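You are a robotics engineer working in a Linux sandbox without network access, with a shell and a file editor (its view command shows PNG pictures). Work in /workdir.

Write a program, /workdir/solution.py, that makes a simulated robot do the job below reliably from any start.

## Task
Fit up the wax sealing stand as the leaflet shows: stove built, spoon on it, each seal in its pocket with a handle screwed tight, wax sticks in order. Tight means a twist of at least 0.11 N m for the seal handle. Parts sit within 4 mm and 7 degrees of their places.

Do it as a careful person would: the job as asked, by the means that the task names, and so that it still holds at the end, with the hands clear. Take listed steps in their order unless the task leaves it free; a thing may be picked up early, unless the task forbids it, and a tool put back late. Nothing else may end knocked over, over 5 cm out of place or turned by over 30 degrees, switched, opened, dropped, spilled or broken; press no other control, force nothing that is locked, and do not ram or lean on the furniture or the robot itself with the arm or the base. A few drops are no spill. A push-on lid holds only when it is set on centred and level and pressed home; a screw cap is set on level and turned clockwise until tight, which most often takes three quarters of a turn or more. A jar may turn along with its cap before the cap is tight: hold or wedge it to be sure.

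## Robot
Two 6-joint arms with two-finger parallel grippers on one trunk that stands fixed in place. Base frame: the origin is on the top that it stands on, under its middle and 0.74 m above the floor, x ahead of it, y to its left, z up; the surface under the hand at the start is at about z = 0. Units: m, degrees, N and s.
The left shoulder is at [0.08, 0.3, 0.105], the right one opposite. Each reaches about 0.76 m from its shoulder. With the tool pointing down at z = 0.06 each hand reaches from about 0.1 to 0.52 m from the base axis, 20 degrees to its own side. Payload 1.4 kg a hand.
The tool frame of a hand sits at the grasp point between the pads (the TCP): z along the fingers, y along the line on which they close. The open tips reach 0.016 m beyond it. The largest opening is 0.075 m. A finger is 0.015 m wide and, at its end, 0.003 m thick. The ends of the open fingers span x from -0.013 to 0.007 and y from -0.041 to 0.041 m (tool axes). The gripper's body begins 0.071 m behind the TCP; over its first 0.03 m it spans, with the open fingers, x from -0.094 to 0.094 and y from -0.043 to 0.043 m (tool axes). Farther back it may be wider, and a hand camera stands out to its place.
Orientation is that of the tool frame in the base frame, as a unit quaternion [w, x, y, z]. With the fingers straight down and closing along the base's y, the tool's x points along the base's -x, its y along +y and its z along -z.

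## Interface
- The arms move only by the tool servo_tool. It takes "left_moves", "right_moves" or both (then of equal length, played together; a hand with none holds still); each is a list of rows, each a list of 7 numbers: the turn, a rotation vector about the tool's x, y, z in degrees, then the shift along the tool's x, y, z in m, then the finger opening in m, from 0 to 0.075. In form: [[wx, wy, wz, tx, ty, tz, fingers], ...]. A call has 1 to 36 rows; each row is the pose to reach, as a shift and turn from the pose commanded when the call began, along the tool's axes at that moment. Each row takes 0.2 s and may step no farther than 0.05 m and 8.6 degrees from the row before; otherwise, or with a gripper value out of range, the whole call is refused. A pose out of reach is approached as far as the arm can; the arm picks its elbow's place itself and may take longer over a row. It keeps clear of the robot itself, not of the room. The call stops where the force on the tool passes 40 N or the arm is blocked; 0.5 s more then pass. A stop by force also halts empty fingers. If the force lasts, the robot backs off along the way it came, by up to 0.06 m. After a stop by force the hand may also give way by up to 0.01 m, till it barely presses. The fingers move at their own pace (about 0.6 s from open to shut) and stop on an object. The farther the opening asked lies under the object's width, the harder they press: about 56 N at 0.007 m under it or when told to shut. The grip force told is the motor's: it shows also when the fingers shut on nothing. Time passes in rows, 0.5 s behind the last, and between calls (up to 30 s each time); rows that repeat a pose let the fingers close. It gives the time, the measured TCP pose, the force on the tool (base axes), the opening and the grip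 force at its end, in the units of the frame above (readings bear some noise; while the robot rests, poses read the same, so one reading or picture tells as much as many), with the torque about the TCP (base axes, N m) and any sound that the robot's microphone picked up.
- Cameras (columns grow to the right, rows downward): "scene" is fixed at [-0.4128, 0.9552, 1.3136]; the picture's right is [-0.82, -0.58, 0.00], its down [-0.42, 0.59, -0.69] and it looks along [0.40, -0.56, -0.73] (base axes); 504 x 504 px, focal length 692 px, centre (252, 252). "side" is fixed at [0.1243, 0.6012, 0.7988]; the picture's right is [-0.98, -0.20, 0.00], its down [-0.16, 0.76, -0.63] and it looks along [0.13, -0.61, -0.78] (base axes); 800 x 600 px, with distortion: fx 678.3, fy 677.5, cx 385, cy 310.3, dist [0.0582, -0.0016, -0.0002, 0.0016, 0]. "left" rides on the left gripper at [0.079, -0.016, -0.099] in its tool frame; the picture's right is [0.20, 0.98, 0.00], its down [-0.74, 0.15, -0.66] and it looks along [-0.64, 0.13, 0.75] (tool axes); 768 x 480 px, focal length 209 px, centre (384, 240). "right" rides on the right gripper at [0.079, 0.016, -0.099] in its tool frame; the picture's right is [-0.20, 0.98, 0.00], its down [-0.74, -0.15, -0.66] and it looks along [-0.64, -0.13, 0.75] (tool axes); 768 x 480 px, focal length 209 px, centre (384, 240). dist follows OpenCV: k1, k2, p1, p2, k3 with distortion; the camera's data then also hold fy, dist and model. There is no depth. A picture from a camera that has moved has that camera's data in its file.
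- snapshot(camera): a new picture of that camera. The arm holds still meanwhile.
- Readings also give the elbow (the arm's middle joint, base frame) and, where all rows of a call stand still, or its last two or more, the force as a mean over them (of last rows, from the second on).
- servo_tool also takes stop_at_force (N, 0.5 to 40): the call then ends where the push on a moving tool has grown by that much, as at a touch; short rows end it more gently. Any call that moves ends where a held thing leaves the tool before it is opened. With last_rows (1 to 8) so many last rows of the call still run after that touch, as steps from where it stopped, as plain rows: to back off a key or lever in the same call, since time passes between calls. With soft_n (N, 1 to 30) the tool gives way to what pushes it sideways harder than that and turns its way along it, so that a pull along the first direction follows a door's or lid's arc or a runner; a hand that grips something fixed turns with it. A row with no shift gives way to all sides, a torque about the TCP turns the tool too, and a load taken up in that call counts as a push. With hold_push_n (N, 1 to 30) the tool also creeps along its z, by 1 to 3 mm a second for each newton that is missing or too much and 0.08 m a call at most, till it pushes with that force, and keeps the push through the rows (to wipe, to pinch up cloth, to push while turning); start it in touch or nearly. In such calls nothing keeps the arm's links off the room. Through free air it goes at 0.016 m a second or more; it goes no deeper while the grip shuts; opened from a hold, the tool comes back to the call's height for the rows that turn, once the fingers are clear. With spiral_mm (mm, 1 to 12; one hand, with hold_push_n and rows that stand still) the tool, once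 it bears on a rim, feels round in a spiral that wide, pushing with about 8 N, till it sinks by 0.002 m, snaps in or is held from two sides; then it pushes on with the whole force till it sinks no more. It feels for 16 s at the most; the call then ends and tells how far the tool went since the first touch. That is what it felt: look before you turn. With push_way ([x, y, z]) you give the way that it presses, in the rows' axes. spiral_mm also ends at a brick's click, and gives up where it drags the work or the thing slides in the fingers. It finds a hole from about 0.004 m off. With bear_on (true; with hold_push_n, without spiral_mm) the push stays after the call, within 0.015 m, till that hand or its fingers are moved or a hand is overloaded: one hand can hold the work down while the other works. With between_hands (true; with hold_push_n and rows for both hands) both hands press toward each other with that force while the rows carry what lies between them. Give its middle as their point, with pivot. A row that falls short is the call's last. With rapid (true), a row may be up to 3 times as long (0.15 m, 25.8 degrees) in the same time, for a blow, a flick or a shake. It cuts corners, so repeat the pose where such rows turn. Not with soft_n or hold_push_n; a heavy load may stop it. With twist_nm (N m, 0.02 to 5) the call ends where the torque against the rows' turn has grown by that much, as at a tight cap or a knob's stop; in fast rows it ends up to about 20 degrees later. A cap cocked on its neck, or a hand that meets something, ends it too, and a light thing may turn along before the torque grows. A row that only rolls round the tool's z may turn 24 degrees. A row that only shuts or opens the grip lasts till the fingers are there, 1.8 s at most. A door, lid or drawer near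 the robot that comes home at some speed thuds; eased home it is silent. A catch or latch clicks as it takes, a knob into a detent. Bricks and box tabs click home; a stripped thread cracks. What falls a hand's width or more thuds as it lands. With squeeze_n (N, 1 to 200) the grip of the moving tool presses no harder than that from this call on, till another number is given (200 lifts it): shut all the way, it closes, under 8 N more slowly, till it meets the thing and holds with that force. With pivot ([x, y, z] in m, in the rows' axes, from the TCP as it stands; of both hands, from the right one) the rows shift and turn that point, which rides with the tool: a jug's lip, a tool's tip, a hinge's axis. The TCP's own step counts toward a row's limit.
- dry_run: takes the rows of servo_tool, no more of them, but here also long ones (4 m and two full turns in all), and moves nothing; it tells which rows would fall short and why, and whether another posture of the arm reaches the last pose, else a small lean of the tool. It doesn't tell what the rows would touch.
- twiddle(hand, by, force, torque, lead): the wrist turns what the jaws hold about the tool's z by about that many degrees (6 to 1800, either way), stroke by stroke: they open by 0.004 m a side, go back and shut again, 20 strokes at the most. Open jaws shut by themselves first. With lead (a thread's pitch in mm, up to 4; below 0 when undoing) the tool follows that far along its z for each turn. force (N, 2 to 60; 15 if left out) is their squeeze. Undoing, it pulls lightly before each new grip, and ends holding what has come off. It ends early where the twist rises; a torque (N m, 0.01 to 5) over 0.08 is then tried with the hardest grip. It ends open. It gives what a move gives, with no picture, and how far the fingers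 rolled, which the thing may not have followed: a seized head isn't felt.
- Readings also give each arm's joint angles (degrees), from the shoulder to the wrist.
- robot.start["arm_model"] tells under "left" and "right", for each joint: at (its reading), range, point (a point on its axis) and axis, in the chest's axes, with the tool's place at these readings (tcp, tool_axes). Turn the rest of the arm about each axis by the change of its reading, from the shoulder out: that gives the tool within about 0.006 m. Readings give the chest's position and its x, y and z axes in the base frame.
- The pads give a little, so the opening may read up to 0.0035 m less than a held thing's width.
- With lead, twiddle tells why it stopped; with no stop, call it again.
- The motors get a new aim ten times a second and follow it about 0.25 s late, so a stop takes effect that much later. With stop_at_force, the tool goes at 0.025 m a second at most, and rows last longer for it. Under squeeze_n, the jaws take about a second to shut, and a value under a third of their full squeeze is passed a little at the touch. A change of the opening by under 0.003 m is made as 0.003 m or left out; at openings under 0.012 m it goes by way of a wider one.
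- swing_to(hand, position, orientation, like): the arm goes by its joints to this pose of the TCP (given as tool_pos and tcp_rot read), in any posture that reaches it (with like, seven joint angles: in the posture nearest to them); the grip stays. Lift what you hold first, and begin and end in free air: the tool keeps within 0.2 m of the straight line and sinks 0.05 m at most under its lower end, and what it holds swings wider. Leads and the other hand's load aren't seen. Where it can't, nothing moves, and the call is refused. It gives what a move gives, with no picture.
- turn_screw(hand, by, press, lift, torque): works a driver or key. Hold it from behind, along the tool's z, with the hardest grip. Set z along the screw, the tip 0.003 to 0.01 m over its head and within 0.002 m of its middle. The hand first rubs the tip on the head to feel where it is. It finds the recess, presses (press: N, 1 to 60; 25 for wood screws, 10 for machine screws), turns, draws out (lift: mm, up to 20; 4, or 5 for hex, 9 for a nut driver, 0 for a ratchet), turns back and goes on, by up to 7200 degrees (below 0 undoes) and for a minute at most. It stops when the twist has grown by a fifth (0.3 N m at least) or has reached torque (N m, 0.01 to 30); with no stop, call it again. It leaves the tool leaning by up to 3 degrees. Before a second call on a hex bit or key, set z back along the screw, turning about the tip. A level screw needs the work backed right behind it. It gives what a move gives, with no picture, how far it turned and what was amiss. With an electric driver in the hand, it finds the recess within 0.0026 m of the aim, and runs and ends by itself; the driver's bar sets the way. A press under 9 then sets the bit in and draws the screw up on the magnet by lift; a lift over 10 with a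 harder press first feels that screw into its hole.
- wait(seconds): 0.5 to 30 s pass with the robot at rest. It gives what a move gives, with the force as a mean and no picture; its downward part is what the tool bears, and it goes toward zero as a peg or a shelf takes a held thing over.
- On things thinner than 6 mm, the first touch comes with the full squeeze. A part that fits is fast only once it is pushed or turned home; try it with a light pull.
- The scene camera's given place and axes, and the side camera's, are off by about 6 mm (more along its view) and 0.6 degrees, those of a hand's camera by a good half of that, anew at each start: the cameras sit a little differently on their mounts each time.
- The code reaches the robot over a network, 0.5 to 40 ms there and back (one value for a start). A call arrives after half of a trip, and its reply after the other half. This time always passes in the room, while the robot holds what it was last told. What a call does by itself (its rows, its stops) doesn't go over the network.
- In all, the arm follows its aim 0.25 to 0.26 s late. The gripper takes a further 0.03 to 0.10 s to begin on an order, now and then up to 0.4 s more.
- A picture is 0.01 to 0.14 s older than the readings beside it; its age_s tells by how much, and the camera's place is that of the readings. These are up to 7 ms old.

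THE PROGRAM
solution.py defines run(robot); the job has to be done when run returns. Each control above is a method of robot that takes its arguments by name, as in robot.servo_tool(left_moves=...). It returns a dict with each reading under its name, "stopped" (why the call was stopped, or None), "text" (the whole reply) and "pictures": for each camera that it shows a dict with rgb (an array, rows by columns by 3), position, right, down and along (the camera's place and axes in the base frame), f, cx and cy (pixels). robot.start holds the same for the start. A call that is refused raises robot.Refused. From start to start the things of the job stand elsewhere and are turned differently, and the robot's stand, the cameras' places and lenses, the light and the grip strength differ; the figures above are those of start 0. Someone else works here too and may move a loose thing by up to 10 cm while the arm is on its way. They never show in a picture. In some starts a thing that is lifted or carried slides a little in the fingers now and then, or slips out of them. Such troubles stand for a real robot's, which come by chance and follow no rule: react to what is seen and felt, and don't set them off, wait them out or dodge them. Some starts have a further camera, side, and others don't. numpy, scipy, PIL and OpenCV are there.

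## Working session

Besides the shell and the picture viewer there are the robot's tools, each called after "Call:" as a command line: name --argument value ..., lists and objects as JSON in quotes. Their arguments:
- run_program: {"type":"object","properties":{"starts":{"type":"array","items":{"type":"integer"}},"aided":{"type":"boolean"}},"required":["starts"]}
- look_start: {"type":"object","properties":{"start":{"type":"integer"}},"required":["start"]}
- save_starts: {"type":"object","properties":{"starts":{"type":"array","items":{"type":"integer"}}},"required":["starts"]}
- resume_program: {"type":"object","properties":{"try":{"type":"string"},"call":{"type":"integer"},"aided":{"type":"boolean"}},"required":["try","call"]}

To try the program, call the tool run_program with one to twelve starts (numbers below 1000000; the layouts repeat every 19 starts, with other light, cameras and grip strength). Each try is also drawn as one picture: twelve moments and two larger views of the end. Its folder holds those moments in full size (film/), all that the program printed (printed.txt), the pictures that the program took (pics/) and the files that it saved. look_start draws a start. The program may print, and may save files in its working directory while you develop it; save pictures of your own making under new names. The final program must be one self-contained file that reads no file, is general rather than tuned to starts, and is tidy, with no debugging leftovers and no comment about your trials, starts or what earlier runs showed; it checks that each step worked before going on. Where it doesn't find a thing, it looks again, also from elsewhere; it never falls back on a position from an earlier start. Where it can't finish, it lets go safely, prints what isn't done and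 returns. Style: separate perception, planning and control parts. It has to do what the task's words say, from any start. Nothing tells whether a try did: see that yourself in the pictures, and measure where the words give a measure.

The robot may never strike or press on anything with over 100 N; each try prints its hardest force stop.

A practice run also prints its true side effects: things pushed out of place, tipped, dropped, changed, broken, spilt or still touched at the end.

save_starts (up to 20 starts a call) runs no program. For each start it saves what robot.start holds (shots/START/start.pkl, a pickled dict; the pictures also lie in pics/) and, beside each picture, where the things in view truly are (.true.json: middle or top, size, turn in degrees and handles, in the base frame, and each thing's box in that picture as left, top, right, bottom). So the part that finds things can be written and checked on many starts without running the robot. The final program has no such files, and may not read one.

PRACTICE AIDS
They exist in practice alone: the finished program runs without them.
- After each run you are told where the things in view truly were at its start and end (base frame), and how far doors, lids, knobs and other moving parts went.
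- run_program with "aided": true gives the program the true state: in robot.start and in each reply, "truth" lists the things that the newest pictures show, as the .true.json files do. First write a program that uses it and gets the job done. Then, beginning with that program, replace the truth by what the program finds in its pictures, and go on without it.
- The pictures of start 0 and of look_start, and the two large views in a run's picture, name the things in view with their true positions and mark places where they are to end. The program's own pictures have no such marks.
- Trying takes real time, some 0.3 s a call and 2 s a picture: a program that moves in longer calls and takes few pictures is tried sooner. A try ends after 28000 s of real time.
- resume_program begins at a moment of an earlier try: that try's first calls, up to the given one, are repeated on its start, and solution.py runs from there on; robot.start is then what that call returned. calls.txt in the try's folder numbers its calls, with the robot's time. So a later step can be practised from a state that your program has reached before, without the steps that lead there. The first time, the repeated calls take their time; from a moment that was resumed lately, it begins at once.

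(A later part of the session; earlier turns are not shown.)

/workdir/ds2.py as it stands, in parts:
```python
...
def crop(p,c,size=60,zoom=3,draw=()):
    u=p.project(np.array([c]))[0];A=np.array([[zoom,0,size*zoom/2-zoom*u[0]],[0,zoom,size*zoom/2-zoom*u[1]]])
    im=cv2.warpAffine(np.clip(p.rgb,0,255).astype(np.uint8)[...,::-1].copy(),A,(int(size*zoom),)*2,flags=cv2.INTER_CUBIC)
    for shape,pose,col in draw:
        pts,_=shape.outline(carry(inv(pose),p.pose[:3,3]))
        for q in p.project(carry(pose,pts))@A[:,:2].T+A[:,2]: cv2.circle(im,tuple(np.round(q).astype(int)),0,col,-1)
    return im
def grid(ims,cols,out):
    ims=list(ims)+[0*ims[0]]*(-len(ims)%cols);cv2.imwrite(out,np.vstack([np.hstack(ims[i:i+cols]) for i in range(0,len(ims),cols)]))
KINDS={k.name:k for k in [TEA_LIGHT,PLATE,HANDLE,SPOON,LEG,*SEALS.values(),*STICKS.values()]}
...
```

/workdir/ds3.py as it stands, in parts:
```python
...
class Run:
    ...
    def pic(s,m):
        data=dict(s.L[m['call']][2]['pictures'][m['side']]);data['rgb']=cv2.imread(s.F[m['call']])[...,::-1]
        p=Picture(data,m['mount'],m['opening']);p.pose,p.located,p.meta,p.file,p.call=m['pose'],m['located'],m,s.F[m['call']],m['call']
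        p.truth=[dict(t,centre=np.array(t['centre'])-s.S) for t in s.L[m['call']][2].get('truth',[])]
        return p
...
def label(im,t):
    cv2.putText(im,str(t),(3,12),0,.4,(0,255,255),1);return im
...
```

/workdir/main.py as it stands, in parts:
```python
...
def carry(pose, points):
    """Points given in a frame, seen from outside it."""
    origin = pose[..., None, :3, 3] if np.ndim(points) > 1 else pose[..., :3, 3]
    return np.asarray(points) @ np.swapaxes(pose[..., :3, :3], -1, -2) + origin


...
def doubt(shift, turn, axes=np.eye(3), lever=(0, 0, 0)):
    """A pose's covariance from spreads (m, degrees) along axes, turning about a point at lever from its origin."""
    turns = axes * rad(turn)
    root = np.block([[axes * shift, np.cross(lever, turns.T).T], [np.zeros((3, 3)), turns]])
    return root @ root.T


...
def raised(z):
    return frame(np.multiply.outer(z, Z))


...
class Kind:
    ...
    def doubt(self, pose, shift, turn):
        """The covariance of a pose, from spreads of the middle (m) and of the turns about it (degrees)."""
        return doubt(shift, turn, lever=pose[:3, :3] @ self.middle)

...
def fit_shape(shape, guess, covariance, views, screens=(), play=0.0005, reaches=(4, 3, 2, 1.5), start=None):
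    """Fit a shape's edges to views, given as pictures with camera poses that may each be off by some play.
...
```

```bash
cd /workdir; cat src/10_things.py
```

```text
# =========================================================================================== the things of the job

STAND_AHEAD = np.array([0.38, 0.0])  # in the robot's frame: where the search for the stand begins
BOARD_TOP, STAND_TOP, RACK_TOP = 0.009, 0.039, 0.025
BOARD = rectangle(0.165, 0.38) + [-0.06, 0]
TABLE = rectangle(0.32, 0.53) + [-0.06, 0]  # as much of it as matters
STAND = rectangle(0.068, 0.14)
GRID = 0.02
STOVE = np.array([0.025, 0.04])
TRIPOD = ring(0.0265, count=3, start=rad(-90))
STICK_HOLES = {'red': np.array([-0.044, 0.112]), 'green': np.array([-0.044, 0.072]), 'blue': np.array([-0.044, 0.032])}
POCKETS = {'square': np.array([0.036, -0.04]), 'hexagon': np.array([0.036, -0.106]), 'oval': np.array([-0.032, -0.073])}
SEAL_FACES = {'square': rectangle(0.011), 'hexagon': ring(0.0145, count=6, start=rad(30)),
              'oval': ring(0.01, 0.0165, 20)}
OPENINGS = ([ring(0.0195) + STOVE] + [1.03 * SEAL_FACES[name] + POCKETS[name] for name in POCKETS]
            + [ring(0.0042, count=8) + STOVE + hole for hole in TRIPOD]
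            + [rectangle(0.0058) + hole for hole in STICK_HOLES.values()])
RACK_XS, LEG_RACK_Y, STICK_RACK_Y = (-0.03, 0.015, 0.06), 0.2, 0.265
RACKS = [rectangle(0.058, 0.0131) + [0.015, y] for y in (LEG_RACK_Y, STICK_RACK_Y)]
LYING = frame(rotation=spin(Y, np.pi / 2))

STAND_SHAPE = Shape(prism(STAND, BOARD_TOP, STAND_TOP),
                    prism(ring(0.003, count=8) + [0.025, 0.12], STAND_TOP, 0.077),
                    prism(rectangle(0.011, 0.003) + [0.025, 0.12], 0.077, 0.083),
                    *[prism(rectangle(0.002, 0.003) + [x, 0.12], 0.083, 0.093) for x in (0.016, 0.034)])
FITTINGS_SHAPE = Shape(prism(rectangle(0.015, 0.008) + [-0.145, 0.1], 0, 0.015),
                       *[prism(rack, 0, RACK_TOP) for rack in RACKS],
                       *[prism(ring(0.003, count=6) + [x, -0.27], 0, 0.016) for x in (-0.06, 0, 0.06)])
BOARD_SHAPE = Shape(prism(BOARD, 0, BOARD_TOP), *FITTINGS_SHAPE.solids)
BOARD_LABEL = rectangle(0.02, 0.06) + [-0.205, 0.305]
LEAFLET_FOOT, LEAFLET_TOP, LEAFLET_BACK = np.array([0.12, 0, 0]), np.array([0.272, 0, 0.265]), 0.32
LEAFLET_WIDTH, LEAFLET_PLAY, LEAFLET_DRAWING = 0.42, 0.07, np.array([-0.172, -0.032])  # the dark view from above, in y
UNSEEN_SHAPE = Shape(prism(TABLE, 0, 0.036), prism(rectangle(0.058, 0.045) + [0.015, 0.233], 0, 0.1))
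SURROUNDS_SHAPE = Shape(*[prism(rectangle(0.5, 0.05) + [-0.1, y], 0, 0.6) for y in (-0.63, 0.63)])  # never looked at
ROBOT_SHAPE = Shape(prism(ring(0.06, count=12), 0, 0.07), prism(ring(0.03, count=8), 0, 0.5),
                    *[prism(rectangle(0.045, 0.1) + [0.06, y], 0, 0.02) for y in (-0.3, 0.3)],
                    *[prism(ring(0.06, count=8) + [0.065, y], 0, 0.15) for y in (-0.3, 0.3)])


def leaflet_shape(width):
    rows = np.linspace(LEAFLET_FOOT, LEAFLET_TOP, 40)
    return Shape(Solid([at_height(rectangle((LEAFLET_BACK - x) / 2, width / 2) + [(LEAFLET_BACK + x) / 2, 0], z)
                        for x, _, z in rows]))


# Colours against the board's, as the logarithms of red over green, green, and blue over green: means and spreads.
COLOURS = {'board': ([0, 0, 0], [0.06, 0.35, 0.06]), 'white': ([0.24, 0.45, -0.21], [0.06, 0.3, 0.08]),
           'walnut': ([0.49, -0.66, -0.37], [0.08, 0.35, 0.1]), 'brass': ([0.5, -0.2, -0.93], [0.16, 0.5, 0.28]),
           'copper': ([0.78, -0.5, -0.59], [0.2, 0.6, 0.19]), 'beech': ([0.45, 0.1, -0.48], [0.08, 0.3, 0.1]),
           'black': ([0.2, -0.75, -0.1], [0.06, 0.35, 0.06]), 'maroon': ([0.85, -0.75, -0.15], [0.18, 0.3, 0.09]),
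           'red': ([1.34, -0.98, -0.14], [0.25, 0.35, 0.13]), 'green': ([-0.4, -0.51, -0.49], [0.26, 0.3, 0.12]),
           'blue': ([-0.15, -0.51, 0.43], [0.19, 0.3, 0.14])}
AKIN = [{'red', 'maroon'}, {'copper', 'beech'}, {'copper', 'brass'}]  # easily taken for each other
TINT = {name: number for number, name in enumerate([*COLOURS, 'rim', 'hidden'])}

FULL_OPENING = 0.075
# A fingertip's outline as the hand camera sees it, and the finger's hull: tool x, distance outward of the pad, tool z.
FINGER_OUTLINE = 1e-3 * np.array([[-22.6, -0.4, -6.9], [-3.5, -0.9, 13.9], [6.5, -0.5, 14.9], [7.5, 1.7, 14.2],
                                  [7.6, 6.4, -12.5], [7.7, 16.3, -36.5]])
FINGER_HULLS = [1e-3 * np.array([[-3.5, 0, 14.5], [7.5, 0, 14.8], [7.5, 1.8, 14.4], [7.6, 6.4, -12.5], [7.6, 0, -12.5],
                                 [-27, 0, -12.5]]),
                1e-3 * np.array([[7.6, 6.4, -12.5], [7.6, 0, -12.5], [-27, 0, -12.5], [8, 0, -66], [8, 30, -66],
                                 [-70, 0, -66], [-70, 30, -66]])]
BODY_HULL = np.array(list(itertools.product((-0.08, 0.0), (-0.06, 0.06), (-0.064, -0.1))))


def on_finger(points, side, opening):
    return np.c_[points[:, 0], side * (points[:, 1] + opening / 2), points[:, 2]]


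def finger_points(depths):
    """Points on a finger's pad and on its back, at depths along the tool's z."""
    knots = [-0.066, -0.0365, -0.0125, 0.015]
    points = []
    for z in depths:
        rear = np.interp(z, knots, [-0.07, -0.047, -0.027, -0.0035])
        thick = np.interp(z, knots, [0.03, 0.0163, 0.0064, 0.002])
        points += [(x, w, z) for x in np.linspace(rear, 0.0076, int((0.0076 - rear) / 0.007) + 2) for w in (0, thick)]
    return np.array(points)


def block_points(low, high, step=0.02):
    axes = [np.linspace(a, b, int((b - a) / step) + 2) for a, b in zip(low, high)]
    points = np.array(list(itertools.product(*axes)))
    return points[((points == low) | (points == high)).any(1)]


FINGER = finger_points([0.015, 0.01, 0.004, -0.003, -0.0125, -0.023, -0.0365, -0.05])
HAND = np.vstack([block_points([-0.09, -0.052, -0.1], [0.008, 0.052, -0.068]),
                  block_points([-0.074, -0.03, -0.19], [-0.014, 0.03, -0.12], 0.035),
                  block_points([0.068, -0.03, -0.128], [0.105, 0.03, -0.088], 0.025)])
WRIST = block_points([-0.03, -0.03, -0.03], [0.08, 0.03, 0.1], 0.04)
# Balls (x, y, z, radius) that the robot keeps clear of its own body: the camera, the gripper's body, the fingers.
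HAND_BALLS = np.array([(0.088, 0, -0.107, 0.03)]
                      + [(x, y, -0.08, 0.03) for x in (-0.085, -0.04, 0.005) for y in (-0.045, 0, 0.045)]
                      + [(x, side * y, z, 0.005) for side in (-1, 1)
                         for x, y, z in [(0.005, 0.04, 0.012), (0.008, 0.05, -0.03), (-0.03, 0.045, -0.02)]])


@dataclass
class Grasps:
    tools: np.ndarray  # tool poses in the part's frame
    widths: np.ndarray
    costs: np.ndarray

    def __add__(self, other):
        return Grasps(*(np.concatenate(pair) for pair in zip(vars(self).values(), vars(other).values())))

    def __getitem__(self, index):
        return Grasps(self.tools[index], self.widths[index], self.costs[index])


def pinches(places, width, reach, rise, pitches=range(-20, 41, 10), cost=0.0):
    """Grasps at places whose y is the closing line and whose z is up. The fingertips come down to reach under a place,
    and the pads bear up to rise over it."""
    pad = finger_points(np.linspace(0.015, -0.03, 46))[::2]
    tools = []
    for pitch in rad(pitches):
        points = carry(tool_pose((0, 0, 0), 0, pitch), pad)
        bearing = points[points[:, 2] <= points[:, 2].min() + reach + rise]
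        tools.append(tool_pose((-bearing[:, 0].mean(), 0, -reach - points[:, 2].min()), 0, pitch))
    tools = (np.reshape(places, (-1, 1, 4, 4)) @ np.array(tools)).reshape(-1, 4, 4)
    return Grasps(tools, np.full(len(tools), width), np.full(len(tools), cost))


ROUND = 24  # so many turns stand for all turns of a round part
ANY_PITCH = range(-30, 31, 15)


def turns(count, start=0.0):
    return frame(rotation=spin(Z, start + np.arange(count) * 2 * np.pi / count))


def raised(z):
    return frame(np.multiply.outer(z, Z))


def sideways(heights, count):
    """Places on the axis of a part that lies on one of so many sides, either way round."""
    return raised(heights)[..., None, None, :, :] @ turns(count)[:, None] @ inv(LYING) @ turns(2)


@dataclass(eq=False)
class Kind:
    """A kind of part. Its frame lies at the middle of its foot, as it stands in the finished stand."""
    name: str
    shape: Shape
    symmetry: np.ndarray  # turns that leave it looking the same
    grasps: Grasps
    rests: np.ndarray     # its poses on level ground, the usual one first
    spots: np.ndarray     # points in it, each with the tint that shows there
    squeeze: float = 55
    rack: float = None    # the y of the rack in which it is stored
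    roller: np.ndarray = None  # a point on the axis along its x about which it can roll between the pads

    @cached_property
    def middle(self):
        return carry(self.symmetry, (self.shape.corners.min(0) + self.shape.corners.max(0)) / 2).mean(0)

    @cached_property
    def reach(self):
        """How far it stands out from each axis through its middle."""
        return np.linalg.norm(np.cross((self.shape.corners - self.middle)[:, None], np.eye(3)), axis=2).max(0)

    @property
    def stores(self):
        return frame(np.reshape([(x, self.rack, BOARD_TOP) for x in RACK_XS if self.rack], (-1, 3)))

    def nearest_up(self, poses):
        """The direction in the part that points up in the level rest nearest to each pose."""
        ups = poses[..., 2, :3]
        if len(self.symmetry) == ROUND:
            rests = carry(frame(rotation=spin(Z, heading(ups))), np.abs(self.rests[:, 2, :3]))
        else:
            rests = (self.rests[:, None] @ self.symmetry)[..., 2, :3].reshape(-1, 3) + 0 * ups[..., None, :]
        nearest = np.sum(rests * ups[..., None, :], -1).argmax(-1)
        return np.take_along_axis(rests, nearest[..., None, None], -2)[..., 0, :]

    def doubt(self, pose, shift, turn):
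        """The covariance of a pose, from spreads of the middle (m) and of the turns about it (degrees)."""
        return doubt(shift, turn, lever=pose[:3, :3] @ self.middle)

    def lean(self, poses):
        """How far poses are tilted out of a level rest."""
        return angle_between(poses[..., 2, :3], self.nearest_up(poses))

    def aligned(self, pose, like):
        """Of the poses in which it looks as it does in one, the nearest to another."""
        turn = inv(pose) @ like
        angle = np.arctan2(turn[1, 0] - turn[0, 1], turn[0, 0] + turn[1, 1])
        left = 0 if len(self.symmetry) == ROUND else wrap(angle, 2 * np.pi / len(self.symmetry))
        return pose @ frame(rotation=spin(Z, angle - left))

    def near(self, pose, other, shift, turn):
        """Whether two poses agree within a shift of the middle and a turn in degrees."""
        miss = gap(self.aligned(pose, other) @ frame(self.middle), other @ frame(self.middle))
        return np.linalg.norm(miss[:3]) < shift and np.linalg.norm(miss[3:]) < rad(turn)


def resting(shape, *tilts):
    """Poses on the ground z = 0 with the middle over the origin, for turns given as rotation vectors in degrees."""
    middle, rotations = (shape.corners.min(0) + shape.corners.max(0)) / 2, rot(rad(tilts))
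    return np.array([frame(np.r_[-(turn @ middle)[:2], -(shape.corners @ turn[2]).min()], turn) for turn in rotations])


def spots(**groups):
    return np.vstack([np.c_[points, np.full(len(points), TINT[colour])] for colour, points in groups.items()])


def hoops(*profile, count=4):
    """Points on rings, given as pairs of height and radius."""
    return np.vstack([at_height(ring(radius, count=count, start=k), z) for k, (z, radius) in enumerate(profile)])


def tea_light():
    shape = Shape(lathe([(0, 0.019), (0.0148, 0.019)], count=28))
    return Kind('tea light', shape, turns(ROUND), pinches(raised(0.0128) @ turns(ROUND), 0.038, 0.004, 0.002),
                resting(shape, (0, 0, 0)), spots(white=hoops((0.0145, 0.0155), (0.0145, 0.008), count=7),
                                                 rim=hoops((0.0148, 0.0187), count=16)), squeeze=15)


def stove_leg():
    shape = Shape(lathe([(0, 0.004), (0.061, 0.004)], count=12),
                  lathe([(0.061, 0.0023), (0.065, 0.002), (0.069, 0.0005)], count=8))
    grasps = (pinches(raised(0.05) @ turns(ROUND), 0.008, 0.01, 0.01, range(0, 41, 10))
              + pinches(sideways(0.048, ROUND), 0.008, 0.0032, 0.002, range(-40, 1, 10), 0.5)
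              + pinches(sideways([0.003, 0.018, 0.033, 0.048, 0.058], ROUND), 0.008, 0.0025, 0.002, ANY_PITCH, 2))
    return Kind('stove leg', shape, turns(ROUND), grasps, resting(shape, (0, 90, 0), (0, 0, 0)),
                spots(brass=np.outer(np.linspace(0.003, 0.06, 16), Z)), rack=LEG_RACK_Y)


def stove_plate():
    corners = np.vstack([corner + 0.0077 * ring(1, count=12, start=heading(corner) - rad(60))[:5] for corner in TRIPOD])
    holes = [ring(0.0132)] + [ring(0.0027, count=8) + corner for corner in TRIPOD]
    shape = Shape(prism(corners, 0, 0.008, [(at_height(hole, 0.008), 1) for hole in holes]))
    across = turns(3)[:, None] @ frame((0, -0.0066, 0.004)) @ turns(2)
    return Kind('stove plate', shape, turns(3), pinches(across, 0.055, 0.0032, 0.004, range(-10, 31, 10)),
                resting(shape, (0, 0, 0)), spots(black=at_height(along_edges(0.88 * corners, 0.009)[0], 0.006)))


def seal(name, count, width, start):
    face = SEAL_FACES[name]
    shape = Shape(prism(face, 0, 0.018), lathe([(0.018, 0.003), (0.027, 0.003)], count=10))
    grasps = (pinches(raised(0.014) @ turns(count, start), width, 0.004, 0.004)
              + pinches(raised(0.023) @ turns(ROUND), 0.006, 0.004, 0.004, range(-10, 31, 10), 0.6)
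              + pinches(sideways(0.012, count), np.ptp(face[:, 1]), 0.004, 0.004, range(-50, 51, 10), 1)
              + pinches(sideways(0.0135, count) @ turns(1, rad(90)), 0.027, 0.005, 0.003, ANY_PITCH, 2))
    inner = along_edges(0.8 * face, 0.009)[0][::3 if name == 'oval' else 1]
    return Kind(f'{name} seal', shape, turns(count), grasps, resting(shape, (0, 0, 0), (0, 90, 0)),
                spots(brass=np.vstack([at_height(inner, 0.003), at_height(inner, 0.016), 0.021 * Z, 0.025 * Z])))


def seal_handle():
    profile = [(14, 7), (19, 6), (26, 6.7), (36, 8.9), (45, 11.6), (51, 12.9), (57, 13.1), (62.5, 12),
               (67.5, 9.2), (70.6, 4)]
    shape = Shape(lathe([(0, 0.008), (0.014, 0.008)], [(at_height(ring(0.004, count=10), 0), -1)], 16),
                  lathe(1e-3 * np.array(profile), count=16))
    grasps = (pinches(raised(0.055) @ turns(ROUND), 0.026, 0.008, 0.004, range(0, 41, 10))
              + pinches(sideways(0.055, ROUND), 0.026, 0.008, 0.004, range(-40, 41, 10))
              + pinches(sideways(0.055, ROUND), 0.026, 0.0035, 0.004, range(-40, 41, 10), 2)
              + pinches(sideways(0.007, ROUND), 0.016, 0.005, 0.004, range(-40, 41, 10), 2))
    return Kind('seal handle', shape, turns(ROUND), grasps, resting(shape, (0, 84.5, 0), (0, 0, 0)),
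                spots(brass=hoops((0.003, 0.005), (0.01, 0.005)),
                      maroon=hoops((0.02, 0.004), (0.032, 0.006), (0.044, 0.009), (0.055, 0.01), (0.066, 0.006))))


def melting_spoon():
    shape = Shape(lathe([(0, 0.004), (0.006, 0.0086), (0.012, 0.0107)]),
                  lathe([(0.012, 0.017), (0.0135, 0.017)], [(at_height(ring(0.0114), 0.0135), 1)]),
                  prism(rectangle(0.015, 0.0025) + [0.03, 0], 0.012, 0.0135),
                  lathe([(0.045, 0.0048), (0.048, 0.006), (0.098, 0.006), (0.102, 0.0036)], count=12,
                        pose=raised(0.0117) @ LYING))
    along = frame([(x, 0, 0.0117) for x in (0.056, 0.064)])[:, None, None]
    rolls = frame(rotation=spin(X, rad(np.arange(-40, 41, 10))))[:, None]
    places = along @ rolls @ turns(2)
    grasps = pinches(places, 0.012, 0.005, 0.002) + pinches(places, 0.012, 0.003, 0.002, cost=1)
    grasps.costs += 0.7 * (grasps.tools[:, 0, 0] > 0)  # the fingers hide the bowl from the camera
    copper = np.vstack([hoops((0.013, 0.014), count=10), [(x, 0, 0.013) for x in (0.022, 0.03, 0.038)]])
    beech = carry(raised(0.0117) @ LYING, hoops(*[(z, 0.003) for z in np.linspace(0.049, 0.098, 7)], count=2))
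    return Kind('melting spoon', shape, turns(1), grasps, resting(shape, (0, 3.4, 0)),
                spots(copper=copper, beech=beech), roller=0.0117 * Z)


def wax_stick(colour):
    shape = Shape(prism(rectangle(0.0053), 0, 0.09))
    grasps = (pinches(raised(0.076) @ turns(4), 0.011, 0.01, 0.01, range(0, 41, 10))
              + pinches(sideways(0.07, 4), 0.011, 0.0045, 0.003, range(-40, 1, 10), 0.5)
              + pinches(sideways(np.linspace(0.005, 0.085, 6), 4), 0.011, 0.002, 0.003, ANY_PITCH, 2))
    wax = np.vstack([at_height(rectangle(0.004), z) for z in np.linspace(0.02, 0.087, 5)])
    return Kind(f'{colour} wax stick', shape, turns(4), grasps, resting(shape, (0, 90, 0), (0, 0, 0)),
                spots(**{colour: wax}), squeeze=25, rack=STICK_RACK_Y)


TEA_LIGHT, LEG, PLATE, HANDLE, SPOON = tea_light(), stove_leg(), stove_plate(), seal_handle(), melting_spoon()
SEALS = {'square': seal('square', 4, 0.022, 0), 'hexagon': seal('hexagon', 6, 0.025, rad(30)),
         'oval': seal('oval', 2, 0.02, rad(90))}
STICKS = {colour: wax_stick(colour) for colour in STICK_HOLES}


class Trouble(Exception):
    """A step did not go as planned."""


class Refusal(Trouble):
    """A move was not begun."""


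class Impasse(Trouble):
    """A step could not be planned."""


BORNE_OUT = 0.32  # the least share of its edges that pictures show of a part where it truly is


@dataclass(eq=False)
class Seat:
    """A part's place in the stand's frame, and the way into it."""
    kind: Kind
    pose: np.ndarray
    depth: float         # how far the part sinks from the first touch on
    tilt: float = 0.0    # the lean at which its leading edge is slid home; negative where it goes over a stud
    leads: tuple = tuple(range(0, 360, 30))  # the directions in which it can be slid, in degrees
    thread: float = 0.0  # how far it is then screwed down
    covers: tuple = ()   # the seats that have to be filled first
    borne_out: float = BORNE_OUT  # higher where a part that is stuck askew looks much as if it sat right

    @property
    def doubt(self):
        return self.kind.doubt(self.pose, [0.0008, 0.0008, 0.0008 + self.thread / 4], [1.2, 1.2, 2])

    def snapped(self, pose):
        """The pose in this seat that a pose comes close to; None if there is none."""
        exact = self.kind.aligned(shifted(self.pose, np.clip(pose[2, 3] - self.pose[2, 3], -self.thread, 0) * Z), pose)
        return exact if self.kind.near(pose, exact, 0.003, 5.5) else None


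@dataclass(eq=False)
class Part:
    kind: Kind
    pose: np.ndarray = None   # in the cell, or in the stand's frame if it has a seat; None while it is held or lost
    doubt: np.ndarray = None  # that pose's covariance
    seat: Seat = None
    last: np.ndarray = None   # its pose in the cell when it was lost
    tight: bool = False


def sunk(kind, place, depth, tilt, *leads):
    return Seat(kind, frame((*place, STAND_TOP - depth)), depth, rad(tilt), *leads)


DIAGONALS = (45, 135, 225, 315)
THREAD_PITCH = 0.001


def leaflet_order():
    """The seats in the order in which the leaflet fills them; of the legs, the far one comes first."""
    stove = [sunk(TEA_LIGHT, STOVE, 0.006, 5)] + [sunk(LEG, STOVE + hole, 0.0195, 10) for hole in TRIPOD[[1, 0, 2]]]
    plate = Seat(PLATE, frame((*STOVE, 0.0808)), 0.008, covers=tuple(stove))
    seals = [sunk(SEALS[name], POCKETS[name], 0.0078, 8, leads)
             for name, leads in [('square', DIAGONALS), ('hexagon', range(30, 360, 60)), ('oval', (90, 270))]]
    handles = [Seat(HANDLE, seat.pose @ raised(0.0222), 0.0048, -rad(8), thread=0.004, covers=(seat,))
               for seat in seals]
    spoon = Seat(SPOON, frame((*STOVE, 0.0778), spin(X, rad(1.5)) @ spin(Z, np.pi / 2)), 0.011, covers=(plate,),
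                 borne_out=0.5)
    sticks = [sunk(STICKS[colour], hole, 0.02, 8, DIAGONALS) for colour, hole in STICK_HOLES.items()]
    return [*stove, plate, *seals, *handles, spoon, *sticks]


SEATS = leaflet_order()
```

```bash
cd /workdir; cat > tmp/d8.py <<'E'
from ds3 import *
np.set_printoptions(precision=2,suppress=True,linewidth=220)
ims=[]
for n,names in [('023_start40',['red wax stick','blue wax stick']),('023_start1013',['green wax stick']),('023_start43',['red wax stick','stove leg'])]:
    R=Run(n)
    for name in names:
        ms=[m for m in R.M if m['load'] and m['load'][0]==name]
        for m in (ms[-12:-9] if n=='023_start1013' else ms[:3]):
            p=R.pic(m);k=KINDS[name];P=m['load'][1]
            s=[]
            for dz in np.arange(-.021,.0211,.003):
                Q=P@raised(dz)
                f=fit_shape(k.shape,Q,doubt([.001,.0003,.001],[.5,3,.5],lever=-Q[:3,3]),[(p,p.mount)],(),.0001)
                s.append(f.support)
            print(n,name,m['call'],f.count,np.array(s))
            p.pose=p.mount
            ims.append(label(crop(p,carry(P,k.middle),130,2.5,[(k.shape,P,(0,255,255))]),m['call']))
grid(ims,5,'tmp/a.png')
R=Run('023_start1011')
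grid([label(cv2.imread(R.pic(m).file),m['call']) for m in R.M if 183<=m['call']<=193][:4],2,'tmp/b.png')
E
./py tmp/d8.py
```

```text
023_start40 red wax stick 648 51 [0.3  0.3  0.31 0.33 0.34 0.37 0.38 0.37 0.38 0.43 0.45 0.46 0.43 0.43 0.43]
023_start40 red wax stick 650 51 [0.43 0.42 0.44 0.47 0.51 0.51 0.5  0.45 0.45 0.46 0.46 0.5  0.5  0.49 0.52]
023_start40 red wax stick 658 51 [0.53 0.53 0.57 0.59 0.59 0.55 0.53 0.52 0.52 0.53 0.53 0.54 0.55 0.56 0.57]
023_start40 blue wax stick 831 51 [0.46 0.48 0.49 0.51 0.54 0.54 0.53 0.64 0.66 0.63 0.58 0.57 0.56 0.56 0.55]
023_start40 blue wax stick 833 51 [0.5  0.49 0.49 0.5  0.52 0.56 0.59 0.58 0.64 0.64 0.56 0.55 0.55 0.55 0.54]
023_start40 blue wax stick 840 51 [0.44 0.45 0.47 0.49 0.51 0.59 0.6  0.63 0.64 0.56 0.54 0.54 0.55 0.55 0.54]
023_start1013 green wax stick 697 51 [0.43 0.45 0.47 0.5  0.57 0.52 0.54 0.66 0.64 0.57 0.56 0.53 0.51 0.52 0.53]
023_start1013 green wax stick 717 48 [0.34 0.35 0.36 0.39 0.4  0.41 0.43 0.45 0.47 0.47 0.51 0.57 0.61 0.6  0.54]
023_start1013 green wax stick 719 48 [0.36 0.38 0.4  0.44 0.44 0.44 0.44 0.44 0.5  0.51 0.49 0.52 0.66 0.66 0.55]
023_start43 red wax stick 618 47 [0.36 0.37 0.39 0.4  0.41 0.47 0.47 0.49 0.54 0.52 0.55 0.58 0.56 0.57 0.57]
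023_start43 red wax stick 620 47 [0.49 0.51 0.53 0.53 0.57 0.59 0.63 0.65 0.67 0.61 0.6  0.59 0.57 0.56 0.55]
023_start43 red wax stick 622 47 [0.47 0.49 0.51 0.59 0.59 0.59 0.66 0.69 0.69 0.61 0.6  0.59 0.58 0.57 0.55]
023_start43 stove leg 81 17 [0.43 0.45 0.47 0.49 0.5  0.52 0.59 0.73 0.63 0.61 0.59 0.56 0.54 0.49 0.42]
023_start43 stove leg 83 17 [0.52 0.52 0.62 0.63 0.61 0.64 0.68 0.82 0.75 0.71 0.7  0.67 0.67 0.66 0.6 ]
023_start43 stove leg 85 17 [0.56 0.58 0.61 0.63 0.73 0.72 0.75 0.73 0.75 0.73 0.74 0.69 0.68 0.65 0.61]
```

View /workdir/tmp/a.png

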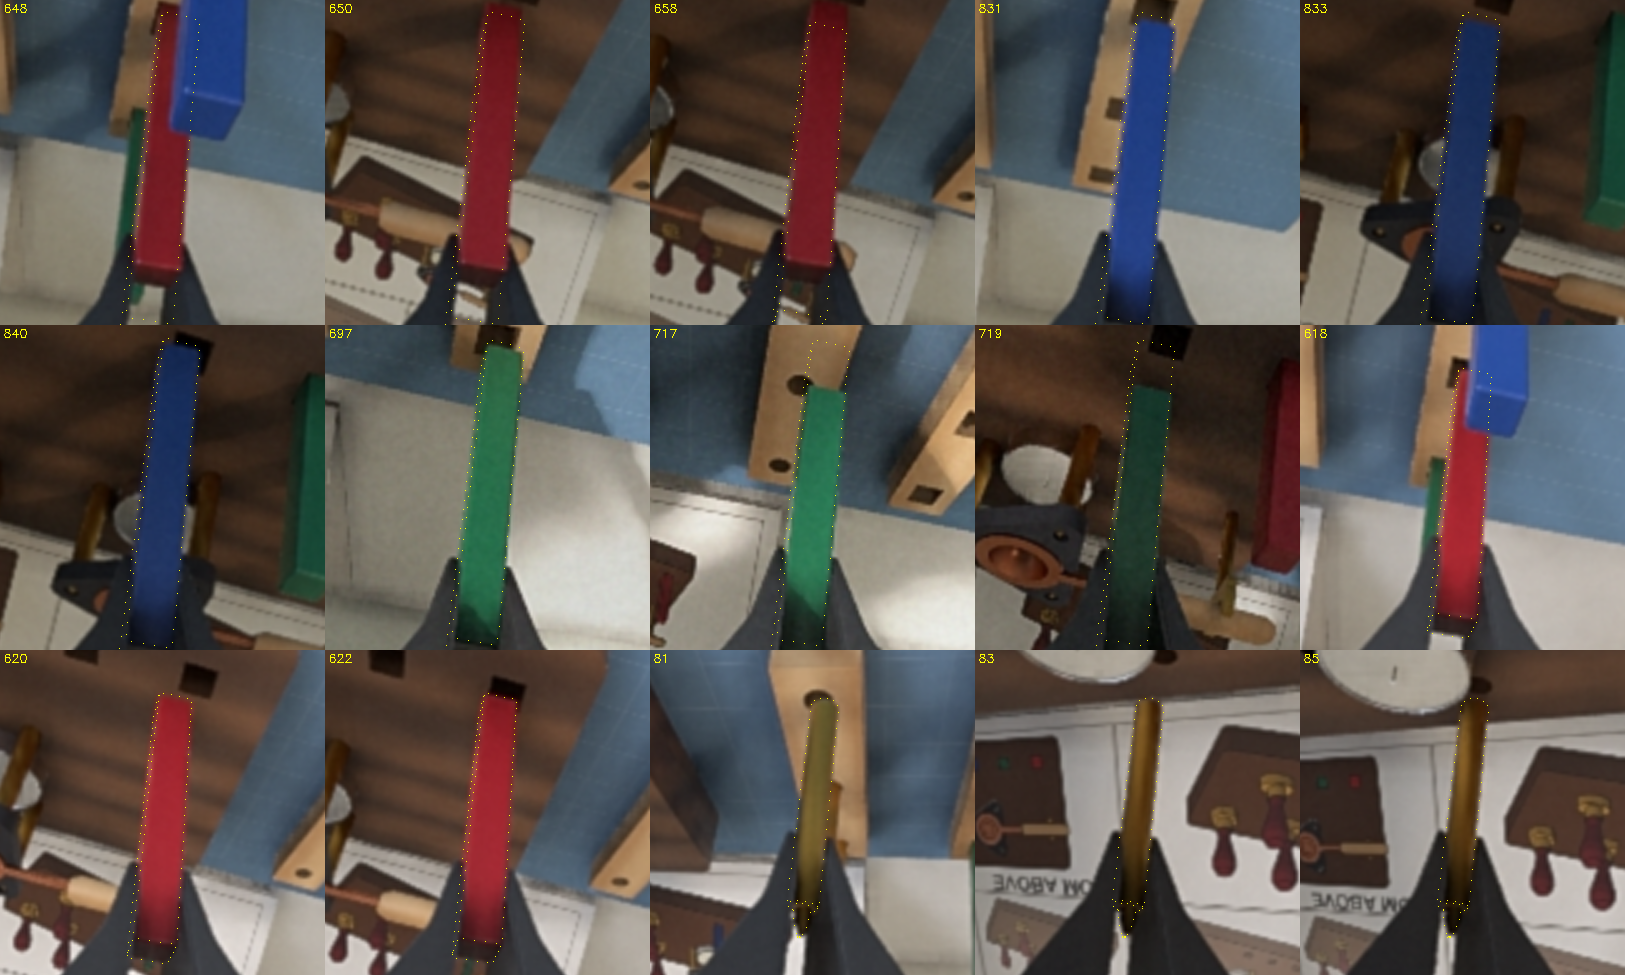

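View /workdir/tmp/b.png

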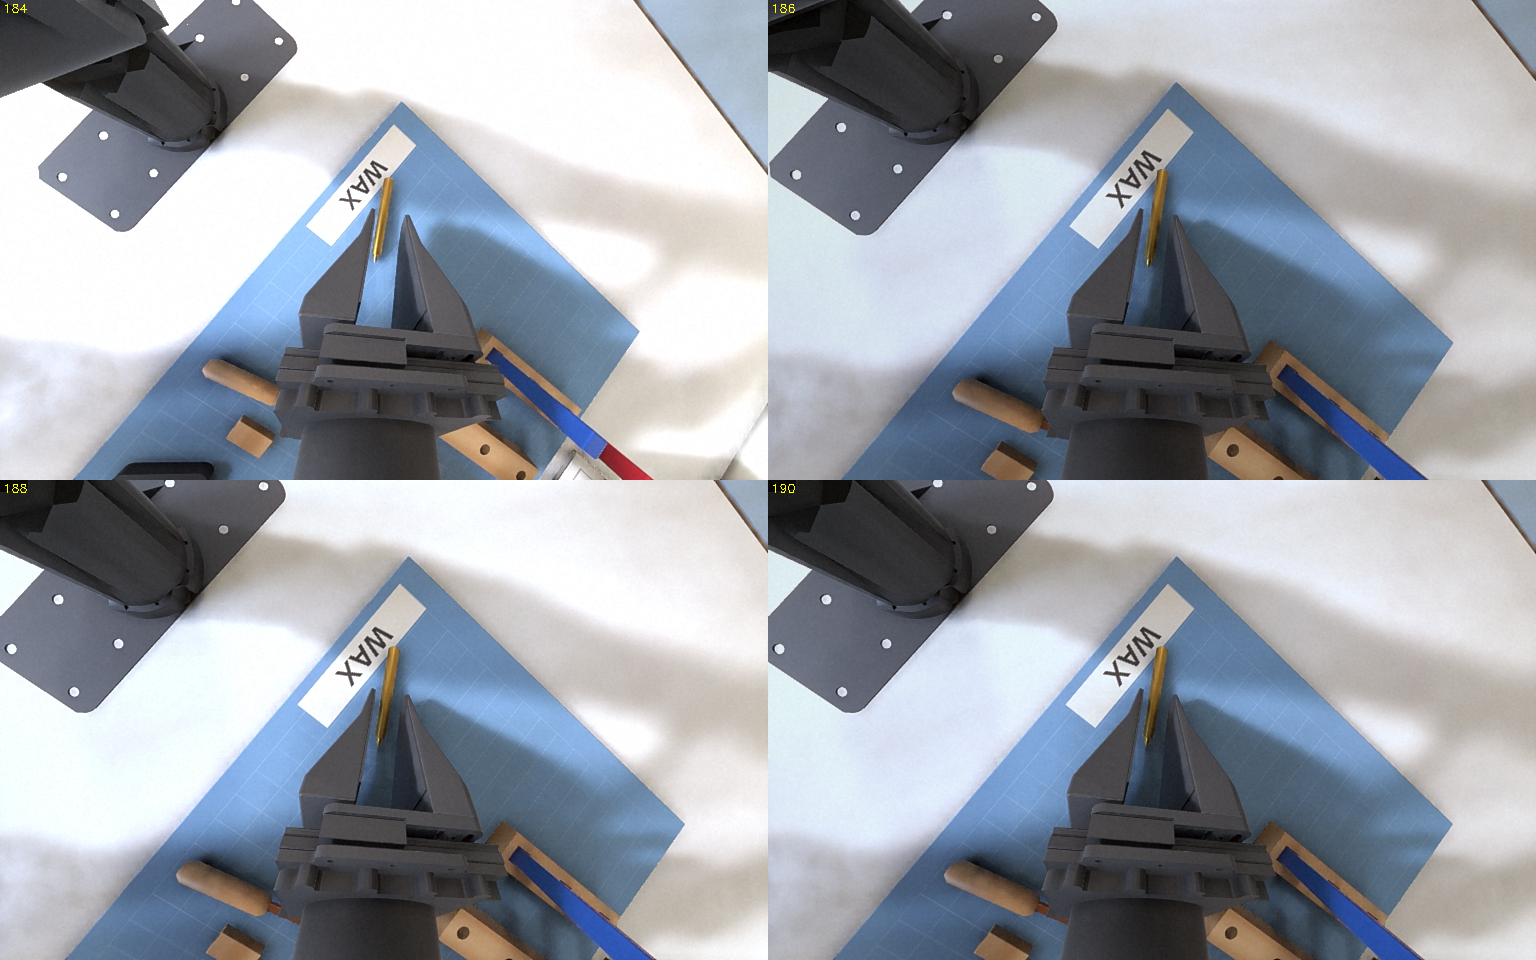

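```bash
cd /workdir; cat > tmp/d9.py <<'E'
from ds3 import *
np.set_printoptions(precision=1,suppress=True,linewidth=220)
R=Run('023_start1011')
for i in range(182,194):
    n,k,r=R.L[i]
    print(i,n,r.get('left_tool_pos'),r.get('left_force'),r.get('left_moment'),r.get('left_joint angles'),r.get('left_elbow'),(r.get('text') or '')[:0])
m=[m for m in R.M if m['call']==190][0];T=m['tool'];print(T[:3]*[100,100,100,1000])
print([(t['name'],(t['centre']*1e3).round()) for t in R.pic(m).truth if 'stick' in t['name'] or 'rack' in t['name']])
for c in [(-.03,.265,.099),(.015,.265,.099),(-.043,.278,.025),(-.043,.252,.025)]: print(carry(inv(T),c)*1e3)
print(R.L[189][2]['text'][:600])
E
./py tmp/d9.py; ls runs/023_start1011/film
```

```text
182 dry_run None None None None None 
183 servo_tool [0.2319, 0.3235, 0.0509] [-1.7, 0.6, 0.0] [0.02, 0.03, -0.01] [21.3, 16.3, 0.0, 122.1, 73.8, 113.5, -26.6] [0.148, 0.266, 0.3579] 
184 snapshot None None None None None 
185 servo_tool [0.231, 0.3243, 0.029] [-0.5, -0.4, 0.8] [0.03, 0.03, 0.02] [21.0, 19.4, 0.0, 124.1, 69.0, 112.9, -27.9] [0.161, 0.2609, 0.354] 
186 snapshot None None None None None 
187 servo_tool [0.2322, 0.3249, 0.0248] [0.1, -1.4, 6.7] [-0.76, -0.42, -0.02] [20.7, 19.6, 0.0, 124.5, 67.7, 113.0, -27.9] [0.1621, 0.2621, 0.354] 
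188 snapshot None None None None None 
189 servo_tool [0.2322, 0.3236, 0.0249] [0.2, 0.8, 8.7] [-0.94, -0.4, 0.2] [21.0, 19.7, 0.0, 124.5, 67.7, 113.0, -27.8] [0.1619, 0.261, 0.3539] 
190 snapshot None None None None None 
191 servo_tool [0.2324, 0.3235, 0.0248] [2.0, 0.2, 13.0] [-1.38, -0.38, 0.28] [21.2, 19.7, 0.0, 124.5, 67.7, 113.2, -27.8] [0.1619, 0.261, 0.3539] 
192 snapshot None None None None None 
193 servo_tool [0.2324, 0.3233, 0.0507] [-0.3, 0.6, -0.2] [-0.04, 0.02, 0.01] [21.3, 16.9, 0.0, 121.8, 74.2, 113.2, -27.7] [0.1501, 0.265, 0.3579] 
[[ -38.7   86.3  -32.3 -167.9]
 [  66.6   50.5   55.   283.4]
 [  63.8   -0.2  -77.    29.3]]
[('sealing wax stick', array([ 15., 265.,  54.])), ('sealing wax stick', array([ 60., 265.,  54.])), ('sealing wax stick', array([-30., 265.,  54.]))]
[ -21.3  109.6 -108.3]
[ -38.7  148.5 -122.9]
[-54.7 105.1 -40. ]
[-72.1  92.  -54.3]
time_s: 304.6
left_tool_pos: [0.2322, 0.3236, 0.0249]
left_tcp_rot: [-0.28, 0.44, 0.835, 0.176]
left_force: [0.2, 0.8, 8.7]
left_mean force: [0.87, 0.11, 9.53]
left_moment: [-0.94, -0.4, 0.2]
left_opening: 0.02
left_gripper_force: 0.0
left_joint angles: [21.0, 19.7, 0.0, 124.5, 67.7, 113.0, -27.8]
left_elbow: [0.1619, 0.261, 0.3539]
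right_tool_pos: [0.2777, -0.3595, 0.1972]
right_tcp_rot: [0.209, 0.129, 0.969, -0.029]
right_force: [-0.4, 0.5, 0.0]
right_mean force: [-0.3, 0.38, 0.29]
right_moment: [0.03, -0.03, 0.02]
right_opening: 0.0751
right_gripper_force: 0.1
right_joint angles: [-15.2, -2
00_0s.png
01_43s.png
02_116s.png
03_176s.png
04_251s.png
05_394s.png
06_556s.png
07_867s.png
08_1021s.png
09_1198s.png
10_1479s.png
11_1726s.png
```

```bash
cd /workdir; cat > tmp/d9.py <<'E'
from ds3 import *
np.set_printoptions(precision=1,suppress=True,linewidth=220)
R=Run('023_start1011')
m=[m for m in R.M if m['call']==190][0];T=m['tool']
print([(t['name'],(t['centre']*1e3).round(),t['yaw']) for t in R.pic(m).truth if 'spoon' in t['name']])
H=carry(T,HAND);print((H[np.argsort(H[:,2])[:9]]*1e3).round())
for y in (-.043,0,.043): print(carry(T,np.array([-.094,y,-.071]))*1e3)
for c in (245,247,249,251,253):
    for m in R.M:
        if m['call']==c:
            T=m['tool'];H=carry(T,HAND);print(c,(H[np.argsort(H[:,2])[:7]]*1e3).round().tolist(),R.L[c-1][2]['left_force'],R.L[c-1][2]['left_moment'],T[:3,3]*1e3)
E
./py tmp/d9.py; grep stock runs/023_start1011/my.txt | cut -c1-1500
```

```text
[('melting spoon', array([-146.,  140.,   16.]), 12.0)]
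[[ -66.  212.   24.]
 [ -81.  204.   24.]
 [ -96.  195.   24.]
 [-111.  186.   24.]
 [-126.  177.   24.]
 [-141.  169.   24.]
 [-156.  160.   24.]
 [ -61.  204.   37.]
 [ -76.  195.   37.]]
[-145.7  160.1   24.2]
[-108.5  181.8   24.1]
[-71.4 203.5  24. ]
245 [[-155.0, 156.0, 67.0], [-140.0, 165.0, 67.0], [-125.0, 174.0, 67.0], [-110.0, 182.0, 67.0], [-95.0, 191.0, 67.0], [-80.0, 200.0, 67.0], [-65.0, 209.0, 67.0]] [-0.8, 0.3, 1.2] [0.02, 0.03, 0.01] [-166.1  279.1   53.2]
247 [[-155.0, 158.0, 50.0], [-140.0, 166.0, 51.0], [-125.0, 175.0, 51.0], [-110.0, 184.0, 51.0], [-95.0, 193.0, 51.0], [-80.0, 201.0, 51.0], [-65.0, 210.0, 51.0]] [0.0, 0.0, 1.6] [0.02, -0.01, -0.03] [-166.   280.6   36.7]
249 [[-64.0, 210.0, 41.0], [-79.0, 201.0, 41.0], [-94.0, 192.0, 41.0], [-109.0, 184.0, 41.0], [-124.0, 175.0, 42.0], [-139.0, 166.0, 42.0], [-154.0, 158.0, 42.0]] [1.0, -2.0, 5.7] [-0.09, 0.07, 0.0] [-165.3  280.7   28.1]
251 [[-155.0, 158.0, 41.0], [-140.0, 167.0, 41.0], [-125.0, 176.0, 41.0], [-110.0, 184.0, 41.0], [-95.0, 193.0, 41.0], [-80.0, 202.0, 41.0], [-65.0, 211.0, 41.0]] [2.4, -2.4, 6.7] [-0.08, 0.03, 0.0] [-166.1  281.2   28.1]
253 [[-155.0, 159.0, 40.0], [-140.0, 167.0, 40.0], [-125.0, 176.0, 40.0], [-110.0, 185.0, 41.0], [-95.0, 194.0, 41.0], [-80.0, 202.0, 41.0], [-65.0, 211.0, 41.0]] [2.7, -1.1, 8.3] [-0.11, 0.07, 0.03] [-166.7  281.8   28. ]
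stock [('red wax stick', array([ 15., 265.,  54.]), '(15 265 54 y-90 t0)'), ('green wax stick', array([ 60., 265.,  54.]), '(60 265 54 y-90 t0)'), ('blue wax stick', array([-30., 265.,  54.]), '(-30 265 54 y-90 t0)'), ('stove leg', array([ 15., 200.,  44.]), '(15 200 44 y-90 t0)'), ('stove leg', array([-30., 200.,  44.]), '(-30 200 44 y-90 t0)'), ('stove leg', array([ 60., 200.,  44.]), '(60 200 44 y-90 t0)'), ('seal handle', array([  11., -369.,   20.]), '(12 -369 20 y88 t86)'), ('seal handle', array([ -91., -279.,   20.]), '(-91 -279 21 y-94 t85)'), ('seal handle', array([  73., -351.,   20.]), '(73 -351 21 y112 t85)'), ('melting spoon', array([-146.,  140.,   15.]), '(-146 140 16 y12 t4)'), ('stove plate', array([-169.,   34.,   13.]), '(-176 34 13 y-179 t0)'), ('square seal', array([-107., -176.,   22.]), '(-107 -176 23 y153 t0)'), ('hexagon seal', array([  80., -174.,   23.]), '(80 -174 23 y-16 t0)'), ('oval seal', array([-108.,  -39.,   22.]), '(-108 -39 23 y90 t0)'), ('tea light', array([-175.,  332.,   16.]), '(-175 331 16 y-154 t0)')]
```

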